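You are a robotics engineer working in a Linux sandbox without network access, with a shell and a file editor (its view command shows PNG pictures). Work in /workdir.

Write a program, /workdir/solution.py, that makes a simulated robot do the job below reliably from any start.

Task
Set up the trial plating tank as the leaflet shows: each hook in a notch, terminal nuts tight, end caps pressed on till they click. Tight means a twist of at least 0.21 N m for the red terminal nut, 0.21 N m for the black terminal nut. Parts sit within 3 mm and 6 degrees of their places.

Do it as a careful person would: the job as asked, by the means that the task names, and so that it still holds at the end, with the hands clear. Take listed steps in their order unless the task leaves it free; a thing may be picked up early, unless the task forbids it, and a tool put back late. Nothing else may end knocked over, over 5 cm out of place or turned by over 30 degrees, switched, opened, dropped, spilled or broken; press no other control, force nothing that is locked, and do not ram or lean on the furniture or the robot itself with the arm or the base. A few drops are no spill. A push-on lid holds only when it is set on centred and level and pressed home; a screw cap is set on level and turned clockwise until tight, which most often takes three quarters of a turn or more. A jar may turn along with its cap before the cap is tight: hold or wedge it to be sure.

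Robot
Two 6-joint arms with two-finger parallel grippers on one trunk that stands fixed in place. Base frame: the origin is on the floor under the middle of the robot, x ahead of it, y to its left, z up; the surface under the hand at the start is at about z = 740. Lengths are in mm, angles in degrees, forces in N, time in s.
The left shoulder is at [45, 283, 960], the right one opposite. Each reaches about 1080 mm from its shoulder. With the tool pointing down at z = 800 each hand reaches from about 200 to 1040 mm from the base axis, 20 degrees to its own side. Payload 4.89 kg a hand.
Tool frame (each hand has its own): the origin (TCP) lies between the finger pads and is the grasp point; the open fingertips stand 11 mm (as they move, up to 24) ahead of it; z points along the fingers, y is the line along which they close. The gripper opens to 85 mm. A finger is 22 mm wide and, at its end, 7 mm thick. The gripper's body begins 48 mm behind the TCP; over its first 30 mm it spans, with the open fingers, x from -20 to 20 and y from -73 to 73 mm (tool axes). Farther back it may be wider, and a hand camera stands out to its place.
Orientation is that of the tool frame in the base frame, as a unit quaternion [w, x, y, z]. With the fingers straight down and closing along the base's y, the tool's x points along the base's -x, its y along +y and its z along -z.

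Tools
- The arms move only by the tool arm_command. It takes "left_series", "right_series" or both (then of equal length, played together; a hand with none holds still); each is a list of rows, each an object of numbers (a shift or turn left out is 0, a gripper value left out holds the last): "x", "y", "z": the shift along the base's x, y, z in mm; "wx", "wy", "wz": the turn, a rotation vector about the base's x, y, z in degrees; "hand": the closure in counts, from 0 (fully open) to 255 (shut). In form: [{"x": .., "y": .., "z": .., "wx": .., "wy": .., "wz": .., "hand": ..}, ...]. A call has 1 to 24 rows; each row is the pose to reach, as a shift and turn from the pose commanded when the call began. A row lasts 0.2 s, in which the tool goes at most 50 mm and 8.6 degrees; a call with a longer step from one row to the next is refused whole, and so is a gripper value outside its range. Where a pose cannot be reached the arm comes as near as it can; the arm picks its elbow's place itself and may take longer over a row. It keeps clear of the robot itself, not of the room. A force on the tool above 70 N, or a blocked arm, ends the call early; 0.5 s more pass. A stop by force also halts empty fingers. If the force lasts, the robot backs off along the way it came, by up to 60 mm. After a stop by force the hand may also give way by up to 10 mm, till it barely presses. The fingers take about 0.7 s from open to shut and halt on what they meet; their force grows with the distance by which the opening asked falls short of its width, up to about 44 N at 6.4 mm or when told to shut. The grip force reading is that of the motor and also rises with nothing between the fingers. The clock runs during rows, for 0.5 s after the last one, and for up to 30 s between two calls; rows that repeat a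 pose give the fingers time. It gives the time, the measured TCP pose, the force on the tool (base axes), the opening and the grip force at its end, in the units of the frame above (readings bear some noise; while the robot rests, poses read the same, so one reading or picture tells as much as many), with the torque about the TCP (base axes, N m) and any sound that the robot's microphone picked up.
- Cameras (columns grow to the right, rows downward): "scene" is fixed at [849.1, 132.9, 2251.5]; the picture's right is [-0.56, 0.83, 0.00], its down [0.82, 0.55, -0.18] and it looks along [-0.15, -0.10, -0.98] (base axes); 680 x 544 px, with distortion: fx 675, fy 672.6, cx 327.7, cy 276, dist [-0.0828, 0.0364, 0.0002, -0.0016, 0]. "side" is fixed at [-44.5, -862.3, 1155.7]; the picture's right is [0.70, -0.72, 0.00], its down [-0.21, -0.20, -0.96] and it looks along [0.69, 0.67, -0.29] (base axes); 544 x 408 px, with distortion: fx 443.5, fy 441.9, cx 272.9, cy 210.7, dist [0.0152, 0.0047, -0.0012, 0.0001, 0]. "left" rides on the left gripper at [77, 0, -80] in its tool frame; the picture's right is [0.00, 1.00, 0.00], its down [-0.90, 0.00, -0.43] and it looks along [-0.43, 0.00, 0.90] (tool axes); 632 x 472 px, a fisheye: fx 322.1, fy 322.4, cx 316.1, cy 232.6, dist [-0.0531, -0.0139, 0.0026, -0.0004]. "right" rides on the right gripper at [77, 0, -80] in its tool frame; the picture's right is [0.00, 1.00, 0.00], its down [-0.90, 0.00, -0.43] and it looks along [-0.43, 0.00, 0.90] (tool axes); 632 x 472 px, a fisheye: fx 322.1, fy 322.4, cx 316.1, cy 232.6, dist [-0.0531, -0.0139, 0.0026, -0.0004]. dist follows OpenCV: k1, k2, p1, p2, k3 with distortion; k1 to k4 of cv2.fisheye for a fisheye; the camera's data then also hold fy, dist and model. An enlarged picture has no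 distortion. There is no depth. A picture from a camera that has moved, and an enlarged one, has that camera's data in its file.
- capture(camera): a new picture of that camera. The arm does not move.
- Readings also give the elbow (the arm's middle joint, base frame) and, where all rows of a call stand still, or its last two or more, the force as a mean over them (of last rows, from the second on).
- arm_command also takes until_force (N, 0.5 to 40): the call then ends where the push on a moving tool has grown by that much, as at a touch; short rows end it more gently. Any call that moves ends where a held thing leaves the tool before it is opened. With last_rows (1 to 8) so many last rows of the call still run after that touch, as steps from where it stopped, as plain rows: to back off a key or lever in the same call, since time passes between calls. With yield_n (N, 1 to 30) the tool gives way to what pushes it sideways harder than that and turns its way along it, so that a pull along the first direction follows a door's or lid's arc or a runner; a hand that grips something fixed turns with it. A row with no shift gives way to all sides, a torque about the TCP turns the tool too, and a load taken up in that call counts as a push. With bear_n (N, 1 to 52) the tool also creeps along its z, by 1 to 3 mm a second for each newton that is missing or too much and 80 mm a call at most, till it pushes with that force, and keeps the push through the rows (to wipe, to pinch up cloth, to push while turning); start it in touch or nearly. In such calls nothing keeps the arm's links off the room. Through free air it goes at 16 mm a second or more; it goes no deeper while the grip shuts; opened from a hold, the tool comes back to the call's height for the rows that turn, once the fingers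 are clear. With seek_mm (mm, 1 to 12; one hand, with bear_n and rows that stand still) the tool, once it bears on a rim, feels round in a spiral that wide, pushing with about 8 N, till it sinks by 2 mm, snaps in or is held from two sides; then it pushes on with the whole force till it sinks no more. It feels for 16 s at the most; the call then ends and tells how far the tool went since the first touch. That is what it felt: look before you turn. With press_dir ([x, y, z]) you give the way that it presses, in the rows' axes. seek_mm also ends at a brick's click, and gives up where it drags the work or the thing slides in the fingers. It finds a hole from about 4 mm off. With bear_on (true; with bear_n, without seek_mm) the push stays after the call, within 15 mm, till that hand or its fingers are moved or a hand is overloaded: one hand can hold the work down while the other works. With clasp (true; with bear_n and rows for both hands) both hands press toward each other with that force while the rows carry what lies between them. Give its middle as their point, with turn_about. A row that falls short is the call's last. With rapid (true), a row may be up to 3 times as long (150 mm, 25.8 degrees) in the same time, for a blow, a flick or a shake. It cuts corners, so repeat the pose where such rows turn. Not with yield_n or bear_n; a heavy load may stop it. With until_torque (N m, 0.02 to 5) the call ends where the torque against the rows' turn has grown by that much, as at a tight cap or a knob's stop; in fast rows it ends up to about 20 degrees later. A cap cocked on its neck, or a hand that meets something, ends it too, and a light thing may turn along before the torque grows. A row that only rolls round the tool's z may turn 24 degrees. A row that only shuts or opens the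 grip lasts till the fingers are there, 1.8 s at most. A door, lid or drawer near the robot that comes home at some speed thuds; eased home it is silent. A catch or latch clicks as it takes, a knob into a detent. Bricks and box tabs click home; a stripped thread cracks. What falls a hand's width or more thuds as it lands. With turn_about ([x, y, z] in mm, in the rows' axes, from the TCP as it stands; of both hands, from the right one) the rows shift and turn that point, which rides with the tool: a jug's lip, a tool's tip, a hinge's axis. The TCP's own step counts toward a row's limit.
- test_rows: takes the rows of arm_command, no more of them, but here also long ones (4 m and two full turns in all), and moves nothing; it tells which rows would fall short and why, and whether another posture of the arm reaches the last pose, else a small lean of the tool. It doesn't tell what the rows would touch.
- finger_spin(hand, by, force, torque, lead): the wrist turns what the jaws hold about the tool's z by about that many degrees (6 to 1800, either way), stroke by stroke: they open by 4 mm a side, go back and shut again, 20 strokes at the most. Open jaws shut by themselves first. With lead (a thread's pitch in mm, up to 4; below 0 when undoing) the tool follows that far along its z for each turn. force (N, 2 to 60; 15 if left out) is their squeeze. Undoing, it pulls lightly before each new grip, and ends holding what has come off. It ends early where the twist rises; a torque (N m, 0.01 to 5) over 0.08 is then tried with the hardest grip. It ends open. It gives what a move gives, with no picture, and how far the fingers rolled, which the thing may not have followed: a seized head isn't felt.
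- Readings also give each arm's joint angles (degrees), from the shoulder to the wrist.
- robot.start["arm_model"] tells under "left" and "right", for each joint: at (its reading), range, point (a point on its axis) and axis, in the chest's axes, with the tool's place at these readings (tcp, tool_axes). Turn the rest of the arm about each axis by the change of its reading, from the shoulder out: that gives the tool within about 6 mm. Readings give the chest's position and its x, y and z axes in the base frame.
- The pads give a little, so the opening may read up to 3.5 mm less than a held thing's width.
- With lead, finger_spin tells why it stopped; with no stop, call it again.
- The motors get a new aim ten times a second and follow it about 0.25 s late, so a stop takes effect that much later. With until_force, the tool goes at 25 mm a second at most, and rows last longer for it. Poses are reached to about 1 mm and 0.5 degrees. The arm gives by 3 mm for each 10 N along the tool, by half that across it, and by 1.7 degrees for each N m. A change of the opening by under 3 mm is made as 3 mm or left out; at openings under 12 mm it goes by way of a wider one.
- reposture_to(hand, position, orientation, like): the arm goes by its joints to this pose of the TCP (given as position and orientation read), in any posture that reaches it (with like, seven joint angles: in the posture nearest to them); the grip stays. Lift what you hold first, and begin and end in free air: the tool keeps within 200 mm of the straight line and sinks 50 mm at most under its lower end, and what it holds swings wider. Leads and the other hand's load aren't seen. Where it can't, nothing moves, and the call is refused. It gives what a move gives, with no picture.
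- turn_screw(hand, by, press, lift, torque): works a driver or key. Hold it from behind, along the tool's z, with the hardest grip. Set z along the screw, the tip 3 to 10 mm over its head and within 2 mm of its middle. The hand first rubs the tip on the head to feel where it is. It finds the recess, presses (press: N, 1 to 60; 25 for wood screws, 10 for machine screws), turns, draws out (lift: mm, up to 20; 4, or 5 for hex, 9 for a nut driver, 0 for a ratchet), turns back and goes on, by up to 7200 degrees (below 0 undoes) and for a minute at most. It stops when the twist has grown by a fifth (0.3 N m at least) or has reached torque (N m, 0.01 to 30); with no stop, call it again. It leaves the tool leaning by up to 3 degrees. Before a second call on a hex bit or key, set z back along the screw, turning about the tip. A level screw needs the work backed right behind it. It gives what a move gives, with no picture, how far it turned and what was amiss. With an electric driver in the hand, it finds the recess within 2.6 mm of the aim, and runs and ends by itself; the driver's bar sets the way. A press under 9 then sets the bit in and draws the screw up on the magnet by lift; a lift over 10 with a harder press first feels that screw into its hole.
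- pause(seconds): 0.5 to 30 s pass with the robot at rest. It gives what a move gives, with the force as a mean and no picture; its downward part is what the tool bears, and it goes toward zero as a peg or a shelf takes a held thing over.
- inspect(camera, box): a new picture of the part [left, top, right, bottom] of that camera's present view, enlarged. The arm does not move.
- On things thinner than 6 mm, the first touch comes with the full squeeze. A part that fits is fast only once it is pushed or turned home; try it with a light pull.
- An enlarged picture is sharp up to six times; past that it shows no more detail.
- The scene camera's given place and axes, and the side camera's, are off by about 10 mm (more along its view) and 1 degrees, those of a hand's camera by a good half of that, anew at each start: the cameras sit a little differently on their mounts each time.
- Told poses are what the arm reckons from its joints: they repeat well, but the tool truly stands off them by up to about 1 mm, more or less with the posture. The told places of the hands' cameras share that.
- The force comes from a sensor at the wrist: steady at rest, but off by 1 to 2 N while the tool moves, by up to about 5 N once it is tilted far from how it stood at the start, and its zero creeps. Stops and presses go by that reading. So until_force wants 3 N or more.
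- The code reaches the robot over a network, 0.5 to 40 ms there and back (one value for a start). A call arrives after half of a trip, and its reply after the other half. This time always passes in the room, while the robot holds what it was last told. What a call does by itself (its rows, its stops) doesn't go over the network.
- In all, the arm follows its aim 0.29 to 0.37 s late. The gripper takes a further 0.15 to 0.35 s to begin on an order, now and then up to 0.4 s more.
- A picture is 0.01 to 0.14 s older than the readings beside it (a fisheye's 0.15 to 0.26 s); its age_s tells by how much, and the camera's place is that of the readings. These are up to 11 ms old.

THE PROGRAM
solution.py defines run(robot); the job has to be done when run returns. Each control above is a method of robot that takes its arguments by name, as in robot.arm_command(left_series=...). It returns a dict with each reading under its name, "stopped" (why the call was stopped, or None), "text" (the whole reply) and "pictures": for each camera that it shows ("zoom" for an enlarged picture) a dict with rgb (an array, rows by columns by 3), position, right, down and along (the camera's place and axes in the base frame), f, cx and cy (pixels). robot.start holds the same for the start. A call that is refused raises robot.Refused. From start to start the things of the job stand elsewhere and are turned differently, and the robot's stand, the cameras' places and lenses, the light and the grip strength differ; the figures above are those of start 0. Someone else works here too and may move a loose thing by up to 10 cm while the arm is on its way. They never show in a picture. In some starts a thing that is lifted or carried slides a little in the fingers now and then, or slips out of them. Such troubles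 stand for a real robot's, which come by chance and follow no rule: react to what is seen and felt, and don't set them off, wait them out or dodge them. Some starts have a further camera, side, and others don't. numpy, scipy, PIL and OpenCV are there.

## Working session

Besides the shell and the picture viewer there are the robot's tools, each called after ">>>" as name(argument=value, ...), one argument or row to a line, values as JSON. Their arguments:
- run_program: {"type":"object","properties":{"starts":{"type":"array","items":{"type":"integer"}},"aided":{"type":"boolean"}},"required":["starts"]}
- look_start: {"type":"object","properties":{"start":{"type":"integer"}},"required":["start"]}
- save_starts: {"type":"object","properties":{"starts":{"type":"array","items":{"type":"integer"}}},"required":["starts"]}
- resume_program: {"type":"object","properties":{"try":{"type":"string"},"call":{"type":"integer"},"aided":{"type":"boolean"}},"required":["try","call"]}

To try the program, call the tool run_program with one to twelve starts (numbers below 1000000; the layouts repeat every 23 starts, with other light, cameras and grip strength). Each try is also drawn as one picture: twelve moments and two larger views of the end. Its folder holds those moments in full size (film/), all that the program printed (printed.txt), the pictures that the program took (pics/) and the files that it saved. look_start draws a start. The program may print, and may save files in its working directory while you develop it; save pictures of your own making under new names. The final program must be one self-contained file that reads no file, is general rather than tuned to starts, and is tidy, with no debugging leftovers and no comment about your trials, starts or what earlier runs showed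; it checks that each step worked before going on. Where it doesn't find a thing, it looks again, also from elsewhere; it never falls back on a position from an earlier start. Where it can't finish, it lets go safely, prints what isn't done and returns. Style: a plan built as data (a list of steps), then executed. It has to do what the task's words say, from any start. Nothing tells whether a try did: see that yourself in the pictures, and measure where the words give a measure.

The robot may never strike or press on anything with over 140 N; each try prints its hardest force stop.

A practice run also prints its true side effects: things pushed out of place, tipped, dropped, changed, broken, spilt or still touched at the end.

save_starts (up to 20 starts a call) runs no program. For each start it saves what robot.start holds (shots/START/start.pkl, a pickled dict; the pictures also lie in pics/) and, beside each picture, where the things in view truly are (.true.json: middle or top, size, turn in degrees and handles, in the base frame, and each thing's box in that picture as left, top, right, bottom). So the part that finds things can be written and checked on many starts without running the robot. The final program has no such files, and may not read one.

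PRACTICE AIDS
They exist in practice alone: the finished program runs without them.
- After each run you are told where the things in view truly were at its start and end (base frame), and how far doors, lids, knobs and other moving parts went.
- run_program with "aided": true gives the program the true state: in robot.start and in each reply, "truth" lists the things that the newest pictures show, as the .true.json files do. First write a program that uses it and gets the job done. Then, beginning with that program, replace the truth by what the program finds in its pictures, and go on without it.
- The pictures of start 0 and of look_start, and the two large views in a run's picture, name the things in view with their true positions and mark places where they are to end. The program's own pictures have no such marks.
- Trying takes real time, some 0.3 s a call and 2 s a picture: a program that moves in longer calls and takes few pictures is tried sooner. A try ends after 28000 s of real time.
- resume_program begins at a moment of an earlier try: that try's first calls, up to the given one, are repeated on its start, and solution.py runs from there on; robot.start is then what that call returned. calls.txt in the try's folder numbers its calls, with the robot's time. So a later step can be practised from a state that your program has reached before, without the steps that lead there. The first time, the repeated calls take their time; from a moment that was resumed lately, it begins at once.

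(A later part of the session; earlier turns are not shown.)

```bash
cd /workdir && cat src/00_head.py src/10_shape.py
```

```text
"""Set up the trial plating tank as its leaflet shows.

The hand cameras calibrate themselves on a survey of the bench. Edges seen from several sides are
raised to 3-D lines, and models of the parts and fixtures are fitted to them. A list of steps then
takes each part to its seat: look, choose a grip that suits both ends (by way of the bench or the
other hand where none does), carry, seat by feel, and look again to check.

Lengths are in mm, angles in degrees, forces in N. A pose is a 4 x 4 matrix in the base frame.
"""
import itertools
from contextlib import suppress
from dataclasses import dataclass, field
from functools import cache

import cv2
import numpy as np
from scipy.sparse.csgraph import dijkstra
from scipy.spatial import cKDTree
from scipy.spatial.distance import cdist
from scipy.spatial.transform import Rotation

HANDS = ("right", "left")
EX, EY, EZ = np.eye(3)


class Setback(Exception):
    """A move or a check did not work out; the step may be tried again."""


# ---------------------------------------------------------------------------------------------
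# Poses
# ---------------------------------------------------------------------------------------------

def dot(a, b):
    return np.einsum("...i,...i", a, b)


def cross(a, b):
    a, b = np.asarray(a), np.asarray(b)
    return a[..., [1, 2, 0]] * b[..., [2, 0, 1]] - a[..., [2, 0, 1]] * b[..., [1, 2, 0]]


def norm(v):
    return np.sqrt(dot(v, v))


def unit(v):
    v = np.asarray(v, float)
    return v / np.maximum(norm(v), 1e-12)[..., None]


def pose(rotation=None, position=(0, 0, 0)):
    rotation = np.eye(3) if rotation is None else np.asarray(rotation, float)
    position = np.asarray(position, float)
    out = np.zeros(np.broadcast_shapes(rotation.shape[:-2], position.shape[:-1]) + (4, 4))
    out[..., :3, :3], out[..., :3, 3], out[..., 3, 3] = rotation, position, 1
    return out


def shift(x=0.0, y=0.0, z=0.0):
    return pose(None, (x, y, z))


def turn(axis, degrees):
    """Turn (or turns, for an array of angles) about an axis through the origin."""
    vectors = np.multiply.outer(np.radians(degrees), unit(axis))
    matrices = Rotation.from_rotvec(vectors.reshape(-1, 3)).as_matrix()
    return pose(matrices.reshape(vectors.shape[:-1] + (3, 3)))


def inverse(T):
    R = np.swapaxes(T[..., :3, :3], -1, -2)
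    return pose(R, -(R @ T[..., :3, 3:])[..., 0])


def apply(T, points):
    return np.asarray(points, float) @ np.swapaxes(T[..., :3, :3], -1, -2) + (
        T[..., None, :3, 3] if T.ndim > 2 else T[:3, 3])


def moved(T, by):
    return pose(T[..., :3, :3], T[..., :3, 3] + by)


def rotvec(R):
    return np.degrees(Rotation.from_matrix(R).as_rotvec())


def frame(z, x):
    """Rotation whose z axis is z and whose x axis is as near to x as can be."""
    z = unit(z)
    y = unit(cross(z, x))
    return np.stack([cross(y, z), y, z + 0 * y], axis=-1)


def heading(T):
    return np.degrees(np.arctan2(T[1, 0], T[0, 0]))


def bearing(degrees):
    a = np.radians(degrees)
    return np.stack([np.cos(a), np.sin(a), 0 * a], axis=-1)


def angle_between(a, b):
    return np.degrees(np.arccos(np.clip(dot(unit(a), unit(b)), -1, 1)))


def between(A, B, step=8.0, step_angle=4.0):
    """Poses along the straight way from A to B, without A."""
    d, w = B[:3, 3] - A[:3, 3], rotvec(B[:3, :3] @ A[:3, :3].T)
    n = int(max(1, np.ceil(norm(d) / step), np.ceil(norm(w) / step_angle)))
    s = np.arange(1, n + 1)[:, None] / n
    return pose(Rotation.from_rotvec(np.radians(w) * s).as_matrix() @ A[:3, :3], A[:3, 3] + d * s)


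# ---------------------------------------------------------------------------------------------
# Shapes: unions of boxes and of turned profiles along the local z axis
# ---------------------------------------------------------------------------------------------

def box(x, y, z):
    """Box from three spans; a single number is a half width."""
    return np.array([(-s, s) if np.isscalar(s) else sorted(s) for s in (x, y, z)], float).T


def rectangle(x, y, z):
    (x0, y0, _), (x1, y1, _) = box(x, y, 0)
    corners = [(x0, y0, z), (x1, y0, z), (x1, y1, z), (x0, y1, z)]
    return [(corners[i - 1], corners[i]) for i in range(4)]


def spread(low, high, pitch):
    n = max(1, int(round((high - low) / pitch)))
    return low + (np.arange(n) + 0.5) * (high - low) / n


class Shape:
    """boxes and rounds (x, y, [(z, radius), ...]) are solid; marks and rings (x, y, z, radius)
    are further edges on their faces; glass is solid too, but shows no edges worth following.
    A fit must find edges both above and below the height of the neck."""

    def __init__(self, boxes=(), rounds=(), marks=(), rings=(), glass=(), pitch=3.0, grain=2.5, neck=-1.0):
        self.neck = neck
        self.boxes = np.array(list(boxes) + list(glass)).reshape(-1, 2, 3)
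        self.drums = np.array([(x, y, z0, z1, min(r0, r1), max(r0, r1)) for x, y, profile in rounds
                               for (z0, r0), (z1, r1) in zip(profile, profile[1:]) if z1 > z0]).reshape(-1, 6)
        lines = [np.array(m, float) for m in marks] + [e for b in boxes for e in self._real_edges(b)]
        self.lines = np.array(lines).reshape(-1, 2, 3)
        samples = [(a + unit(b - a) * s, unit(b - a)) for a, b in self.lines if norm(b - a) > 2.5
                   for s in spread(0.7, norm(b - a) - 0.7, pitch)]
        circles = list(rings) + [(x, y, z, r) for x, y, profile in rounds for z, r in profile if r > 1.6]
        for x, y, z, r in circles:
            samples += [((x, y, z) + r * bearing(a), bearing(a + 90))
                        for a in spread(0, 360, min(30, np.degrees(pitch / r)))]
        self.points, self.tangents = np.array(samples).reshape(-1, 2, 3).transpose(1, 0, 2)
        self.flanks = np.array([(x, y, z, np.interp(z, (z0, z1), (r0, r1))) for x, y, profile in rounds
                                for (z0, r0), (z1, r1) in zip(profile, profile[1:]) if z1 - z0 > 4 * abs(r1 - r0) + 2
                                for z in spread(z0 + 0.5, z1 - 0.5, min(pitch, 3))]).reshape(-1, 4)
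        hull = [box((x - r, x + r), (y - r, y + r), (z0, z1)) for x, y, z0, z1, _, r in self.drums]
        corners = np.array(list(self.boxes) + hull).reshape(-1, 3)
        self.bounds = np.array([corners.min(0), corners.max(0)])
        self.middle, self.radius = self.bounds.mean(0), norm(self.bounds[1] - self.bounds[0]) / 2
        self.cores = np.array([np.average(b, 0, (1 - s, s)) for b in self.boxes for s in (0.35, 0.65)] + [
            (x + dx, y, (z0 + z1) / 2) for x, y, z0, z1, r, _ in self.drums if r > 8.5 for dx in (-r / 3, r / 3)])
        self.skin, self.sparse_skin = self._skin(grain), self._skin(3 * grain)

    def _real_edges(self, b):
        """The stretches of a box's edges along which the whole shape has a corner."""
        for axis in range(3):
            u, v = (axis + 1) % 3, (axis + 2) % 3
            cuts = np.unique(np.clip(self.boxes[:, :, axis], b[0, axis], b[1, axis]))
            for i, j in itertools.product((0, 1), repeat=2):
                line = np.zeros((len(cuts), 3))
                line[:, axis], line[:, u], line[:, v] = cuts, b[i, u], b[j, v]
                filled = sum(self.distance((line[1:] + line[:-1]) / 2 + np.eye(3)[u] * du + np.eye(3)[v] * dv) < 0
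                             for du in (-0.1, 0.1) for dv in (-0.1, 0.1))
                flips = np.nonzero(np.diff(np.r_[0, filled % 2, 0]))[0]
                yield from (line[[start, stop]] for start, stop in flips.reshape(-1, 2))

    def _skin(self, grain):
        """Points over the surface, about four grains apart, for collision tests of a carried part."""
        points = []
        for b in self.boxes:
            steps = [np.linspace(lo, hi, 2 + int((hi - lo) / (4 * grain))) for lo, hi in b.T]
            grid = np.array(list(itertools.product(*steps)))
            points += list(grid[((grid == b[0]) | (grid == b[1])).any(1)])
        for x, y, z0, z1, _, r in self.drums:
            points += [(x, y, z) + r * bearing(a) for z in np.linspace(z0, z1, 2 + int((z1 - z0) / (3 * grain)))
                       for a in range(0, 360, 30 if r > 8 else 90)]
        return np.array(points)

    def distance(self, points):
        """Signed distance of points (in the shape's frame) from its surface."""
        p = np.asarray(points, np.float32)
        x, y, z = p[..., 0], p[..., 1], p[..., 2]
        best = np.full(p.shape[:-1], 1e6, np.float32)
        gaps = [[np.abs(v - float(lo + hi) / 2) - float(hi - lo) / 2 for v, lo, hi in zip((x, y, z), *b)]
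                for b in self.boxes]
        gaps += [[np.hypot(x - cx, y - cy) - r, np.abs(z - (z0 + z1) / 2) - (z1 - z0) / 2]
                 for cx, cy, z0, z1, _, r in self.drums.tolist()]
        for gap in gaps:
            outside = np.sqrt(sum(np.maximum(g, 0) ** 2 for g in gap))
            best = np.minimum(best, outside + np.minimum(np.maximum.reduce(gap), 0))
        return best

    def hides(self, points, eye, inset=0.25):
        """Which sight lines from the points to the eye (both in the shape's frame) cross the shape."""
        d = eye - points
        d[np.abs(d) < 1e-9] = 1e-9
        hidden = np.zeros(len(points), bool)
        if len(self.boxes):
            start, way = np.ascontiguousarray(points.T)[:, None], np.ascontiguousarray(d.T)[:, None]
            a, b = ((self.boxes[:, end].T[..., None] + inward - start) / way for end, inward in enumerate((inset, -inset)))
            enter, leave = np.minimum(a, b).max(0), np.maximum(a, b).min(0)
            hidden |= (np.maximum(enter, 0) < np.minimum(leave, 1)).any(0)
        if len(self.drums):
            x, y, z0, z1, r, _ = self.drums.T[:, :, None]
            a, b = (z0 + 0.1 - points[:, 2]) / d[:, 2], (z1 - 0.1 - points[:, 2]) / d[:, 2]
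            enter, leave = np.maximum(np.minimum(a, b), 0), np.minimum(np.maximum(a, b), 1)
            px, py = points[:, 0] - x, points[:, 1] - y
            t = np.clip(-(px * d[:, 0] + py * d[:, 1]) / (d[:, 0] ** 2 + d[:, 1] ** 2), enter, leave)
            hidden |= ((enter < leave) & (np.hypot(px + t * d[:, 0], py + t * d[:, 1]) < r - inset)).any(0)
        return hidden

    def outline(self, eye):
        """Points and tangents of the edges that an eye (in the shape's frame) sees."""
        points, tangents = self.points, self.tangents
        if len(self.flanks):
            axis, r = self.flanks[:, :3], self.flanks[:, 3:]
            toward = (eye - axis) * (1, 1, 0)
            c = np.minimum(r / np.maximum(norm(toward), 1e-6)[:, None], 1)
            near, side = axis + unit(toward) * r * c, cross(EZ, unit(toward)) * r * np.sqrt(1 - c * c)
            points = np.vstack([points, near + side, near - side])
            tangents = np.vstack([tangents, np.tile(EZ, (2 * len(axis), 1))])
        seen = ~self.hides(points, eye) & (np.abs(dot(unit(eye - points), tangents)) < 0.96)
        return points[seen], tangents[seen]


@dataclass(eq=False)
class Thing:
    kind: str
    shape: Shape
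    pose: np.ndarray
    score: float = 0.0
    seat: object = None
    failed: list = field(default_factory=list)

    @property
    def middle(self):
        return self.pose[:3, :3] @ self.shape.middle + self.pose[:3, 3]
```

```bash
cd /workdir && cat src/15_models.py src/20_fit.py
```

```text
# ---------------------------------------------------------------------------------------------
# The things of the job. In the tank's frame the red terminals are at +x, the instruments at +y.
# ---------------------------------------------------------------------------------------------

BENCH = 740.0
DECK, POST_TOP, POST_X, HOLE_Y = 123.0, 142.0, 125.0, 78.8
FRONT_Y, MIDDLE_Y, BACK_Y = -74.3, -24.3, 25.7
BAR_END, NOTCH = 9.7, 8.5
SIDES = (-1, 1)


def turned(*profile, more=(), **options):
    return Shape(rounds=[(0, 0, list(profile)), *more], pitch=2.0, **options)


def bar_shape(ridges):
    ends = [box((s * 112.6, s * 137), 10, (0, BAR_END)) for s in SIDES]
    return Shape([box(112.6, 6.6, (0, NOTCH)), *ends, *(box(span, 6.6, (NOTCH, 15)) for span in ridges)],
                 rings=[(s * POST_X, 0, BAR_END, 4.4) for s in SIDES])


def hanger_shape(thickness):
    """The origin is the middle of the hook's roof; the plate hangs on the +y side."""
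    plate = box(19, (9.8 - thickness / 2, 9.8 + thickness / 2), (-103.5, -35.5))
    return Shape([box(10, 11.7, (0, 12)), box(10, (7.7, 11.7), (-35.5, 0)), box(10, (-11.7, -7.7), (-14.5, 0)), plate],
                 pitch=2.5, grain=1.6, neck=-35)


def finger_reach(opening):
    """How far the fingertips stand ahead of the TCP."""
    return np.sqrt(57.0 ** 2 - (opening / 2 - 5) ** 2) - 32.5


def finger_shape(opening):
    h, tip = opening / 2, finger_reach(opening)
    return Shape([box(11, (s * h, s * (h + 7)), (tip - 37.5, tip)) for s in SIDES],
                 glass=[box(7, (s * (h + 7), s * (h + 13.5)), (tip - 45, tip - 6)) for s in SIDES]
                 + [box(20, (s * min(h, 12), s * 68), (-90, tip - 39)) for s in SIDES], grain=20)


SHAPES = {
    "tank": Shape(
        [*(box((s * 107, s * 145), (-104.3, 57.6), (115, DECK)) for s in SIDES),
         box(145, (57.6, 104.7), (115, DECK)), box(107, (-104.3, -98.5), (115, 118.6))],
        [(s * POST_X, y, [(DECK, 3.9), (POST_TOP - 1.8, 3.9), (POST_TOP, 2.95)])
         for s in SIDES for y in (FRONT_Y, MIDDLE_Y, BACK_Y)],
        [line for s, y in ((1, FRONT_Y), (-1, MIDDLE_Y), (1, BACK_Y))
         for line in rectangle((s * 109.3, s * 143.1), (y - 20, y + 20), DECK)],
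        [(-70, HOLE_Y, DECK, 7.8), (0, HOLE_Y, DECK, 3.9), (70, HOLE_Y, DECK, 8.7)],
        [box(124.5, (-104.3, 99), (0, 12)), box(124.5, (-104.3, -98.5), (12, 115)), box(124.5, (92, 99), (12, 115)),
         *(box((s * 118, s * 124.5), (-98.5, 92), (12, 115)) for s in SIDES)], grain=20),
    "rack": Shape([box(118, 54, (0, 7.7)), *(box((s * 108, s * 118), 45, (7.7, 114.5)) for s in SIDES),
                   *(box(108, (s * 26, s * 40), (104.5, 114.5)) for s in SIDES)], pitch=5, grain=20),
    "stand": Shape([box(32, 94.7, (0, 7.7)), box(20, 94.7, (102.5, 110.2)),
                    *(box(20, (s * 87, s * 94.7), (7.7, 102.5)) for s in SIDES)], pitch=5, grain=20),
    "shelf": Shape([box((0, 200), 215, (86, 99)), *(box((0, 200), (s * 201, s * 215), (0, 86)) for s in SIDES)],
                   glass=[box((225, 400), 2000, (0, 1500)), box((90, 225), 212, (99, 230))], pitch=8, grain=900),
    "leaflet": Shape(glass=[box((0, 12), 212, (-4, 304))], marks=rectangle(0, 210, 300), grain=900),
    "heater": turned((-98, 3.4), (-91.5, 6.8), (0, 6.8), (0, 13), (27.6, 13), (29.6, 11),
                     more=[(s * 5, 0, [(29.6, 1.65), (37.7, 1.65)]) for s in SIDES]),
    "thermometer": turned((-99, 1.5), (-94.5, 2.95), (0, 2.95), (0, 16), (14.2, 16)),
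    "air pipe": turned((-98.5, 4), (-94.3, 7.6), (-80, 7.6), (-77.5, 3.9), (0, 3.9), (0, 12), (15.7, 12), (17.8, 10),
                       (17.8, 4), (31.4, 3)),
    "anode bar": bar_shape([(-99, -52), (-27.8, 27.8), (52, 99)]),
    "cathode bar": bar_shape([(-99, -72), (-47.8, -12), (12, 47.8), (72, 99)]),
    "red nut": turned((0, 8), (5.1, 8), (5.1, 13.6), (13.6, 13.6), (21.1, 13.6), (22, 12.8)),
    "cap": turned((0, 9), (14.8, 9), (18.1, 6)),
    "panel": hanger_shape(2),
    "anode": hanger_shape(4),
}
SHAPES["black nut"] = SHAPES["red nut"]
LEAFLET_ON_SHELF = shift(5, 0, 103) @ turn(EY, 30.2)
FIXTURES = ("tank", "shelf", "rack", "stand")
INSTRUMENTS, BARS = ("heater", "thermometer", "air pipe"), ("anode bar", "cathode bar")
NUTS, HANGERS = ("red nut", "black nut"), ("panel", "anode")
SMALL = NUTS + ("cap",)
STOCK = {"tank": 1, "shelf": 1, "rack": 1, "stand": 1, "heater": 1, "air pipe": 1, "anode bar": 2, "cathode bar": 1,
         "panel": 3, "anode": 4, "red nut": 2, "black nut": 1, "thermometer": 1, "cap": 3}


# ---------------------------------------------------------------------------------------------
# Pictures, and fitting a shape to their edges
# ---------------------------------------------------------------------------------------------

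class View:
    """An enlarged (undistorted) picture with its camera's pose and the tool's pose as told;
    blinds hide part of it."""

    def __init__(self, picture, hand, told):
        self.told, self.pose = told, None
        self.hand, self.rgb, self.blinds = hand, picture["rgb"], []
        self.f, self.centre = picture["f"], np.array([picture["cx"], picture["cy"]], float)
        self.size = np.array(self.rgb.shape[1::-1])
        self._slopes = None

    @property
    def eye(self):
        return self.pose[:3, 3]

    def project(self, points):
        """Pixels and depths of points."""
        p = (points - self.eye) @ self.pose[:3, :3]
        return p[..., :2] / np.maximum(p[..., 2:], 1e-3) * self.f + self.centre, p[..., 2]

    def rays(self, pixels):
        flat = (pixels - self.centre) / self.f
        return unit(np.concatenate([flat, np.ones(flat.shape[:-1] + (1,))], -1)) @ self.pose[:3, :3].T

    def holds(self, points, border=3.0):
        pixels, depth = self.project(points)
        room = np.minimum(pixels, self.size - 1 - pixels)
        return (depth > 20) & (np.minimum(room[..., 0], room[..., 1]) > border)

    def sees(self, points, others):
        """Which points are in the picture and not hidden by any of the other things."""
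        seen = self.holds(points)
        if not seen.any():
            return seen
        middle = points[seen].mean(0)
        reach, others = norm(points[seen] - middle).max(), [*self.blinds, *others]
        poses, bounds = np.array([other.pose for other in others]), np.array([other.shape.bounds for other in others])
        ends = (np.array([middle, self.eye]) - poses[:, None, :3, 3]) @ poses[:, :3, :3]
        a, b = ((bounds[:, k] + pad - ends[:, 0]) / (ends[:, 1] - ends[:, 0] + 1e-9) for k, pad in enumerate((-reach, reach)))
        for k in np.nonzero(np.minimum(a, b).max(1, initial=0) < np.maximum(a, b).min(1, initial=1))[0]:
            seen[seen] = ~others[k].shape.hides((points[seen] - poses[k, :3, 3]) @ poses[k, :3, :3], ends[k, 1])
        return seen

    def lab(self):
        return cv2.cvtColor(self.rgb.astype(np.float32) / 255, cv2.COLOR_RGB2Lab)

    def slopes(self):
        """Structure tensor of the colours over the root of its trace, in 64ths of the picture's own grain."""
        if self._slopes is None:
            image = cv2.GaussianBlur(np.sqrt(self.rgb.astype(np.float32) + 12) * 24, (0, 0), 0.8)
            gx, gy = (cv2.Scharr(image, cv2.CV_32F, *order, scale=1 / 32) for order in ((1, 0), (0, 1)))
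            tensor = np.dstack([(gx * gx).sum(2), (gx * gy).sum(2), (gy * gy).sum(2)])
            trace = tensor[..., :1] + tensor[..., 2:] + 1e-3
            grain = np.percentile(trace[::3, ::3], 40) + 0.5
            self._slopes = np.clip(64 * tensor / np.sqrt(trace * grain), -3e4, 3e4).astype(np.int16)
        return self._slopes

    def edges_near(self, pixels, normals, reach):
        """Offset (along the normals) and worth (0..1) of the likeliest edge within about reach pixels."""
        span = int(np.ceil(min(2.2 * reach, 40))) + 1
        steps = np.arange(-span, span + 1, dtype=np.float32)
        (x, y), (nx, ny) = (v.T.astype(np.float32)[..., None] for v in (pixels, normals))
        J = cv2.remap(self.slopes(), x + nx * steps, y + ny * steps, cv2.INTER_LINEAR) / np.float32(64)
        trace = J[..., 0] + J[..., 2]
        across = trace * (J[..., 0] * (nx * nx) + J[..., 1] * (2 * nx * ny) + J[..., 2] * (ny * ny))
        along = trace * trace - across
        size = np.sqrt(np.maximum(across, 0))
        before, here, after = size[:, :-2], size[:, 1:-1], size[:, 2:]
        peak = (here >= before) & (here > after)
        offset = steps[1:-1] + np.where(peak, (before - after) / (2 * (before - 2 * here + after) - 1e-6), 0)
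        clean = np.sqrt(np.maximum(across - 6 * along - 1.5, 0))[:, 1:-1]
        worth = peak * clean / (clean + 1.5) * np.exp(-0.5 * (offset / reach) ** 2)
        best = np.arange(len(pixels)), worth.argmax(1)
        return offset[best], worth[best]


def edge_terms(view, points, tangents, pivot, reach):
    """Offsets (mm) of the picture's edges from these points, their worth, and how a small shift
    and turn (radians) about the pivot would move the points."""
    pixels, depth = view.project(points)
    normals = unit(view.project(points + 0.1 * tangents)[0] - pixels)[:, ::-1] * (-1, 1)
    scale = view.f / depth
    offset, worth = view.edges_near(pixels, normals, max(reach * scale.mean(), 0.8))
    across = np.column_stack([normals, -dot(pixels - view.centre, normals) / view.f]) @ view.pose[:3, :3].T
    return offset / scale, worth, np.hstack([across, cross(points - pivot, across)])


def visible_edges(shape, T, view, others=(), thin=1):
    points, tangents = shape.outline(apply(inverse(T), view.eye))
    points, tangents = points[::thin], tangents[::thin]
    seen = view.sees(apply(T, points), others)
    return points[seen], tangents[seen]


def nudged(T, step, pivot):
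    R = Rotation.from_rotvec(step[3:]).as_matrix()
    return pose(R, pivot + step[:3] - R @ pivot) @ T


FREE = (20, 20, 20, 30, 30, 30)
STANDING = (20, 20, 1, 0.01, 0.01, 30)


def fit(shape, T, views, others=(), reaches=(2, 1, 0.5), slack=FREE, axes=np.eye(3), pivot=None, thin=1):
    """Pull a shape's pose onto the edges in the views. slack is how far it may stray along and
    about the axes. Gives the pose and, for each view and end of the shape, the amount of edge
    found and of edge looked for."""
    pivot = apply(T, shape.middle) if pivot is None else pivot
    basis = np.kron(np.eye(2), axes)
    prior = basis @ np.diag(1 / np.r_[slack[:3], np.radians(slack[3:])] ** 2) @ basis.T
    strayed, tally = np.zeros(6), np.zeros((len(views), 2, 2))
    for stage, reach in enumerate(reaches):
        if stage % 2 == 0:
            edges = [visible_edges(shape, T, view, others, thin) for view in views]
        for _ in range(2):
            terms = {i: edge_terms(view, apply(T, points), tangents @ T[:3, :3].T, pivot, reach)
                     for i, (view, (points, tangents)) in enumerate(zip(views, edges)) if len(points) > 2}
            if not terms:
                return T, tally
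            offset, worth, J = (np.concatenate(column) for column in zip(*terms.values()))
            step = np.zeros(6)
            for _ in range(3):
                weight = worth / (1 + ((offset - J @ step) / (0.7 * reach)) ** 2) / (4 * reach ** 2)
                step = np.linalg.solve(J.T @ (J * weight[:, None]) + prior, J.T @ (weight * offset) - prior @ strayed)
            T, strayed = nudged(T, step, pivot + strayed[:3]), strayed + step
    for i, (_, worth, _) in terms.items():
        upper = edges[i][0][:, 2] > shape.neck
        tally[i] = [(worth[end].sum() * thin, end.sum() * thin) for end in (~upper, upper)]
    return T, tally


def glance(points, tangents, poses, view, reach):
    """For each of many poses, how much edge a view shows at these points of a shape; NaN if out of it."""
    places, ways = apply(poses, points), tangents @ np.swapaxes(poses[:, :3, :3], 1, 2)
    inside, found = np.nonzero(view.holds(places).all(1))[0], np.full(len(poses), np.nan)
    for k in np.array_split(inside, len(inside) * len(points) // 20000 + 1) if len(inside) and len(points) else ():
        worth = edge_terms(view, places[k].reshape(-1, 3), ways[k].reshape(-1, 3), 0, reach)[1]
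        found[k] = worth.reshape(len(k), -1).mean(1)
    return found


def slid(shape, T, views, others):
    """The pose, slid over the bench to where its edges meet those of the views best."""
    steps = np.arange(-12, 13, 3)
    poses = moved(T, np.array([(x, y, 0) for x in steps for y in steps if np.hypot(x, y) < 13]))
    thin = max(1, len(shape.points) // 50)
    found = [glance(*visible_edges(shape, T, view, others, thin), poses, view, 1.2) for view in views]
    return poses[np.nansum(found, 0).argmax()]


def support(tally):
    """One figure for how well the edges of a fit were found: about 0.6 if true, under 0.3 if false."""
    found, sought = tally.sum(0).T
    whole = found.sum() / (sought.sum() + 25)
    return float(min(whole, 1.4 * ((found + 25 * whole) / (sought + 25)).min()))
```

```bash
cd /workdir && cat src/30_world.py src/40_arm.py
```

```text
# ---------------------------------------------------------------------------------------------
# What is known of the bench, for keeping clear of it
# ---------------------------------------------------------------------------------------------

class World:
    """The bench top, the things found on it, and clutter: points on whatever else stands there."""

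    def __init__(self):
        self.top, self.things, self.clutter = BENCH, [], None

    def all(self, *kinds):
        return [thing for thing in self.things if thing.kind in kinds]

    @property
    def tank(self):
        return self.all("tank")[0]

    def without(self, *things):
        return [thing for thing in self.things if thing not in things]

    def gaps(self, centres, radii, skip=(), far=30.0, bench=True, clutter=True):
        """Distance (far at most) from each ball to the nearest obstacle."""
        points = centres.reshape(-1, 3).astype(np.float32)
        sizes = np.broadcast_to(radii, centres.shape[:-1]).ravel().astype(np.float32)
        gap = np.minimum(points[:, 2] - self.top - sizes, far) if bench else np.full(len(points), far)
        if not len(points):
            return gap.reshape(centres.shape[:-1])
        low, high = (points - sizes[:, None]).min(0) - far, (points + sizes[:, None]).max(0) + far
        for thing in self.without(*skip):
            half = np.abs(thing.pose[:3, :3]) @ (thing.shape.bounds[1] - thing.shape.middle)
            middle = thing.middle
            if (middle - half > high).any() or (middle + half < low).any():
                continue
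            near = np.nonzero(np.abs(points[:, 2] - middle[2]) < half[2] + sizes + far)[0]
            near = near[(np.abs(points[near, :2] - middle[:2]) < half[:2] + sizes[near, None] + far).all(1)]
            if len(near):
                distance = thing.shape.distance(apply(inverse(thing.pose), points[near]))
                gap[near] = np.minimum(gap[near], distance - sizes[near])
        if clutter and self.clutter is not None:
            distance = self.clutter.query(points, distance_upper_bound=far + sizes.max())[0]
            gap = np.minimum(gap, distance - sizes)
        return gap.reshape(centres.shape[:-1])

    def clearance(self, centres, radii, skip=(), far=30.0, **options):
        return self.gaps(centres, radii, skip, far, **options).min(-1, initial=far)

    def snags(self, centres, radii):
        """Which sets of balls touch clutter."""
        return self.clearance(centres, radii, self.things, 1, bench=False) < 0


# ---------------------------------------------------------------------------------------------
# An arm: its build, its moves and its camera
# ---------------------------------------------------------------------------------------------

UPPER_ARM, FOREARM, WRIST_OFFSET, WRIST_LINK, TOOL_LENGTH = 425.0, 392.0, 133.3, 100.0, 242.0
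DOWN = np.diag([-1.0, 1.0, -1.0])
MOUNT = pose(frame((-0.4305, 0, 0.9026), EY), (77, 0, -80))
WIDE_OPEN, LINKS = 85.0, 14
COUNTS = ((0, 18.4, 45.2, 85.2), (255, 200, 120, 0))
BODY_BALLS = np.array(
    [(0, 0, z, 39) for z in range(-115, -300, -25)] + [(0, 0, -TOOL_LENGTH, 50)]
    + [(x, y, -62, 14) for x in (-3, 3) for y in (-12, 0, 12)] + [(0, y, -84, 24) for y in (-22, 0, 22)]
    + [(-41, y, z, 16) for y in (-7, 7) for z in (-92, -108)] + [(82, 0, -98, 22), (62, 0, -104, 15), (45, 0, -108, 15)],
    float)


@cache
def gripper_balls(opening, fine=False):
    """Balls (x, y, z, radius in the tool frame) that fill the fingers, their links and the body."""
    h, tip = opening / 2, finger_reach(opening)
    elbow = [np.interp(opening, (0, 18, 45, 85), v) for v in ((55, 58, 61, 63), (-64, -68, -75, -88))]
    links = [np.linspace(a, b, n) for a, b, n in (((h + 7.5, tip - 45), (12.5, -77), 5), (elbow, (35, -92), 3),
                                                  ((h + 7.5, tip - 45), (h + 27, tip - 50), 3),
                                                  ((h + 27, tip - 50), elbow, 5))]
    if fine:
        half = [(x, h + 3.5, tip - z, 3.5) for x in np.linspace(-7.5, 7.5, 4) for z in np.linspace(3.5, 35, 7)]
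        half += [(x, h + y, tip - 1, 1) for x in np.linspace(-8, 8, 5) for y in (1, 6)]
        half += [(x, h + 9.5, tip - z, 4.3) for x in (-3, 3) for z in np.linspace(10, 42, 6)]
        half += [(x, y, z, 8.5) for x in (-13, 0, 13) for y, z in np.vstack(links)]
    else:
        half = [(x, h + 5, tip - z, 9) for x in (-5, 5) for z in (6, 18, 30)]
        half += [(0, y, z, 20) for y, z in (links[0][1], links[3][0], links[3][-1])]
    return np.vstack([half, np.array(half) * (1, -1, 1, 1), BODY_BALLS + (0, 0, 0, 3 * fine)])


class Arm:
    """rig holds the robot, the latest readings, the world and both arms. held is the part in the
    fingers and grip its pose in the tool frame."""

    def __init__(self, rig, name):
        self.rig, self.name, self.side = rig, name, 1 if name == "right" else -1
        start = rig.robot.start
        self.base = np.add(start["chest position"], start["arm_model"][name]["point"][0])
        self.limits = np.delete(np.array(start["arm_model"][name]["range"]), 2, 0).T + [[6], [-6]]
        self.limits[0, 2], self.limits[:, 4] = 14, (22, 158)
        self.lens = {key: value for key, value in start["pictures"][name].items() if key != "rgb"}
        self.mount, self.zeros = MOUNT, np.zeros(6)
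        self.held, self.grip = None, None
        self.home = pose(DOWN, (400, -560 * self.side, 1130))

    @property
    def other(self):
        return next(arm for arm in self.rig.arms if arm is not self)

    def reading(self, key):
        return np.array(self.rig.readings[f"{self.name}_{key}"], float)

    @property
    def opening(self):
        return float(self.reading("opening"))

    @property
    def pose(self):
        R = Rotation.from_quat(self.reading("orientation"), scalar_first=True).as_matrix()
        return self.corrected(pose(R, self.reading("position")))

    def corrected(self, told):
        """Where the tool stands when the arm reckons it at this pose, given the errors of the joints' zeros."""
        return self.frames(self.solve(told) + self.zeros)[0]

    # --- kinematics, elbow up

    def solve(self, T):
        z = T[..., :3, 2]
        wrist = T[..., :3, 3] - TOOL_LENGTH * z - self.base
        swing = np.degrees(np.arctan2(wrist[..., 1], wrist[..., 0])
                           - self.side * np.arcsin(np.minimum(WRIST_OFFSET / norm(wrist[..., :2]), 1)))
        out, across = bearing(swing), bearing(swing + 90)
        link = unit(cross(z, across))
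        r, h = ((wrist - WRIST_LINK * link) * out).sum(-1), wrist[..., 2] - WRIST_LINK * link[..., 2]
        elbow = np.arccos(np.clip((r * r + h * h - UPPER_ARM ** 2 - FOREARM ** 2) / (2 * UPPER_ARM * FOREARM), -1, 1))
        lift = np.arctan2(r, h) - np.arctan2(FOREARM * np.sin(elbow), UPPER_ARM + FOREARM * np.cos(elbow))
        pitch = np.degrees(lift + elbow - np.arctan2((link * out).sum(-1), link[..., 2])) + 90
        roll = np.degrees(np.arctan2((link * T[..., :3, 1]).sum(-1), -(link * T[..., :3, 0]).sum(-1)))
        return np.stack([self.side * swing, np.degrees(lift), np.degrees(elbow), (pitch + 76) % 360 - 76,
                         angle_between(z, self.side * across), self.side * roll], -1)

    def joints(self, T):
        """Joint angles for tool poses; NaN where they are out of reach."""
        q = self.solve(T)
        return np.where(((q > self.limits[0]) & (q < self.limits[1])).all(-1, keepdims=True), q, np.nan)

    def reaches(self, T):
        return np.isfinite(self.joints(T)[..., 0])

    def frames(self, q):
        """Tool poses for joint angles, and balls (centres, radii) that fill the arm's links."""
        out, inward = bearing(self.side * q[..., 0]), self.side * bearing(self.side * q[..., 0] + 90)

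        def leaning(degrees):
            return out * np.sin(np.radians(degrees))[..., None] + EZ * np.cos(np.radians(degrees))[..., None]

        elbow = self.base + UPPER_ARM * leaning(q[..., 1])
        knuckle = elbow + FOREARM * leaning(q[..., 1] + q[..., 2])
        pitch = q[..., 1] + q[..., 2] - q[..., 3] + 90
        link, joint = leaning(pitch), knuckle + WRIST_OFFSET * inward
        lean, roll = np.radians(q[..., 4:5]), np.radians(self.side * q[..., 5:])
        z = inward * np.cos(lean) + leaning(pitch + 90) * np.sin(lean)
        x = -link * np.cos(roll) - cross(z, link) * np.sin(roll)
        balls = [(elbow + (knuckle - elbow) * s, 62 - 16 * s) for s in np.linspace(0, 1, 8)]
        balls += [(elbow + 138 * inward, 70), (knuckle - 25 * inward, 48), (knuckle + 60 * inward, 46), (joint, 50),
                  (joint - 30 * link, 46), (joint + 50 * link, 44)]
        centres, radii = zip(*balls)
        return pose(frame(z, x), joint + WRIST_LINK * link + TOOL_LENGTH * z), np.stack(centres, -2), np.array(radii)

    def balls(self, q, opening=None, load=True):
        """Coarse balls over the whole arm and what it holds."""
        T, links, radii = self.frames(q)
        local = gripper_balls(round(self.opening) if opening is None else opening)
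        if self.held and load:
            skin = apply(self.grip, self.held.shape.sparse_skin)
            local = np.vstack([local, np.c_[skin, np.full(len(skin), 3.0)]])
        return np.concatenate([links, apply(T, local[:, :3])], -2), np.r_[radii, local[:, 3]]

    @property
    def angles(self):
        return self.solve(self.pose)

    def clearance(self, q, mind_other=True, opening=None, skip=None, links_only=False):
        """How far the arm stays off everything at these joint angles; negative if out of reach.
        With things to skip, what it holds is left out too."""
        result, valid = np.full(len(q), -99.0), np.isfinite(q[:, 0])
        if valid.any():
            centres, radii = self.frames(q[valid])[1:] if links_only else self.balls(q[valid], opening, skip is None)
            gap = np.minimum(self.rig.world.clearance(centres, radii, skip or ()), (centres[:, 9:, 0] - radii[9:] - 90).min(1))
            if mind_other:
                others, sizes = self.other.balls(self.other.angles)
                apart = cdist(centres.reshape(-1, 3), others) - sizes
                gap = np.minimum(gap, (apart.min(1).reshape(len(centres), -1) - radii).min(1))
            result[valid] = gap
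        return result

    # --- moves

    def command(self, rows, **options):
        reply = self.rig.call("arm_command", **{f"{self.name}_series": rows}, **options)
        return reply["stopped"]

    def follow(self, poses, **options):
        """Go through the poses, a row each. Tells why the arm stopped early, if it did."""
        for first in range(0, len(poses), 24):
            here = self.pose
            rows = [dict(zip(("x", "y", "z", "wx", "wy", "wz"),
                             np.r_[T[:3, 3] - here[:3, 3], rotvec(T[:3, :3] @ here[:3, :3].T)].tolist()))
                    for T in poses[first:first + 24]]
            stopped = self.command(rows, **options)
            if stopped:
                return stopped
        return None

    def miss(self, T):
        here = self.pose
        return norm(T[:3, 3] - here[:3, 3]), norm(rotvec(T[:3, :3] @ here[:3, :3].T))

    def glide(self, poses):
        stopped = self.follow(poses)
        if stopped or max(self.miss(poses[-1])) > 6:
            raise Setback(f"the {self.name} arm did not get there ({stopped})")

    def line(self, T, step=30.0):
        self.glide(between(self.pose, T, step, 7))

    def settle(self, T, within=0.3):
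        """Take out what is left of the way to T."""
        for _ in range(3):
            distance, angle = self.miss(T)
            if distance < within and angle < within / 2:
                return
            self.line(T)

    def sweep(self, a, b, step=15.0):
        """Joint angles from a to b, so close that no part of the tool goes much over step at a time."""
        q = np.linspace(a, b, 12)
        T = self.frames(q)[0]
        turns = norm(rotvec(T[1:, :3, :3] @ np.swapaxes(T[:-1, :3, :3], 1, 2)))
        count = np.maximum(norm(np.diff(T[:, :3, 3], axis=0)), 5.5 * turns).max() * 11 / step
        return np.linspace(a, b, int(count) + 2)[1:]

    def route(self, goal):
        """Joint angles to pass on a free way to the goal: shortest path through a lazily tested roadmap."""
        ends = np.array([self.angles, self.joints(goal)])
        if not np.isfinite(ends).all():
            raise Setback(f"the {self.name} arm cannot reach that")
        margin = min(20, *self.clearance(ends)) - 1.5
        spots = [moved(T, (-back, 0, up)) for T in (self.pose, goal)
                 for up, back in ((40, 0), (100, 0), (100, 100), (200, 0), (200, 100), (0, 100), (300, 200))]
        spots += [pose(DOWN, (x, y * self.side, 1130)) for x in (400, 550) for y in (-500, -250, 0)]
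        nodes = np.vstack([self.joints(np.array(spots)), ends.mean(0) + self.rig.random.normal(0, 30, (40, 6))])
        nodes = nodes[((nodes > self.limits[0]) & (nodes < self.limits[1])).all(1)]
        nodes = np.vstack([ends, nodes[self.clearance(nodes) > margin]])
        cost = cdist(*[nodes * (1, 1, 1, 0.6, 0.6, 0.4)] * 2) + 3
        free = set()
        for _ in range(150):
            length, before = dijkstra(cost, indices=0, return_predecessors=True)
            if not np.isfinite(length[1]):
                break
            path = [1]
            while path[0]:
                path.insert(0, before[path[0]])
            for a, b in zip(path, path[1:]):
                if (a, b) not in free and self.clearance(self.sweep(nodes[a], nodes[b])).min() < margin:
                    cost[a, b] = cost[b, a] = np.inf
                    break
                free.add((a, b))
            else:
                return nodes[path]
        raise Setback(f"no free way for the {self.name} arm")

    def travel(self, goal):
        """Go to a pose round whatever is in the way; the other arm makes room if its hand is empty."""
        if not self.other.held and not self.other.parked and self.crowds(goal):
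            self.other.park()
        path = self.route(goal)
        legs = [self.sweep(a, b, 32 if self.held else 42) for a, b in zip(path, path[1:])]
        self.glide(self.frames(np.vstack([np.vstack([leg, leg[-1:]]) for leg in legs])[:-1])[0])

    def crowds(self, goal):
        if not self.reaches(goal):
            return False
        centres, radii = self.balls(self.sweep(self.angles, self.joints(goal), 60))
        others, sizes = self.other.balls(self.other.angles)
        return ((cdist(centres.reshape(-1, 3), others) - sizes).min(1).reshape(len(centres), -1) - radii).min() < 120

    @property
    def parked(self):
        return max(self.miss(self.home)) < 10

    def park(self):
        path = self.route(self.home)
        self.glide(self.frames(np.vstack([self.sweep(a, b, 42) for a, b in zip(path, path[1:])]))[0])

    def spread(self, opening):
        self.command([{"hand": float(np.round(np.interp(opening, *COUNTS)))}])

    # --- pictures

    def picture(self, points=None, margin=10.0, window=(150, 130, 482, 136)):
        """An enlarged picture round the points, or else of a wide window that leaves the fingers out."""
        if points is not None:
            p = apply(inverse(self.pose @ self.mount), points)
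            off_axis = np.arctan2(norm(p[:, :2]), p[:, 2])[:, None]
            bent = off_axis * np.polyval([*self.lens["dist"][::-1], 1], off_axis ** 2)
            pixels = unit(p[:, :2]) * bent * self.lens["f"] + (self.lens["cx"], self.lens["cy"])
            middle, half = (pixels.max(0) + pixels.min(0)) / 2, np.maximum(np.ptp(pixels, axis=0) / 2 + margin, 50)
            half = np.minimum(half, 190)
            middle = np.clip(middle, half, np.array([631, 471]) - half)
            window = [*(middle - half), *(middle + half)]
        self.rig.rest()
        picture = self.rig.robot.inspect(camera=self.name, box=[int(v) for v in window])["pictures"]["zoom"]
        axes = frame(picture["along"], picture["right"])
        view = View(picture, self.name, pose(axes @ MOUNT[:3, :3].T, self.reading("position")))
        view.blinds = [Thing("fingers", finger_shape(self.opening), None)]
        self.place(view)
        return view

    def place(self, view):
        view.blinds[0].pose = self.corrected(view.told)
        view.pose = view.blinds[0].pose @ self.mount

    def aimed(self, eyes, targets, headings, above=8.0):
        """Tool poses with the camera at the eyes and the targets that far above its axis; the
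        tops of the pictures lie away from the headings."""
        down = bearing(headings) + 0.5 * EZ
        along = unit(targets - eyes)
        camera = pose(frame(along, cross(down, along)), eyes) @ turn(EX, -above)
        return camera @ inverse(self.mount)


class Rig:
    def __init__(self, robot):
        self.robot, self.readings, self.rested = robot, robot.start, True
        self.world, self.random = World(), np.random.default_rng(0)
        self.arms = [Arm(self, name) for name in HANDS]

    def call(self, name, **arguments):
        try:
            self.readings = getattr(self.robot, name)(**arguments)
        except self.robot.Refused as refusal:
            raise Setback(f"{name} was refused: {refusal}") from None
        self.rested = name == "pause"
        return self.readings

    def rest(self):
        """Let the arms come to a standstill, so that a picture and its readings agree."""
        if not self.rested:
            self.call("pause", seconds=0.5)
```

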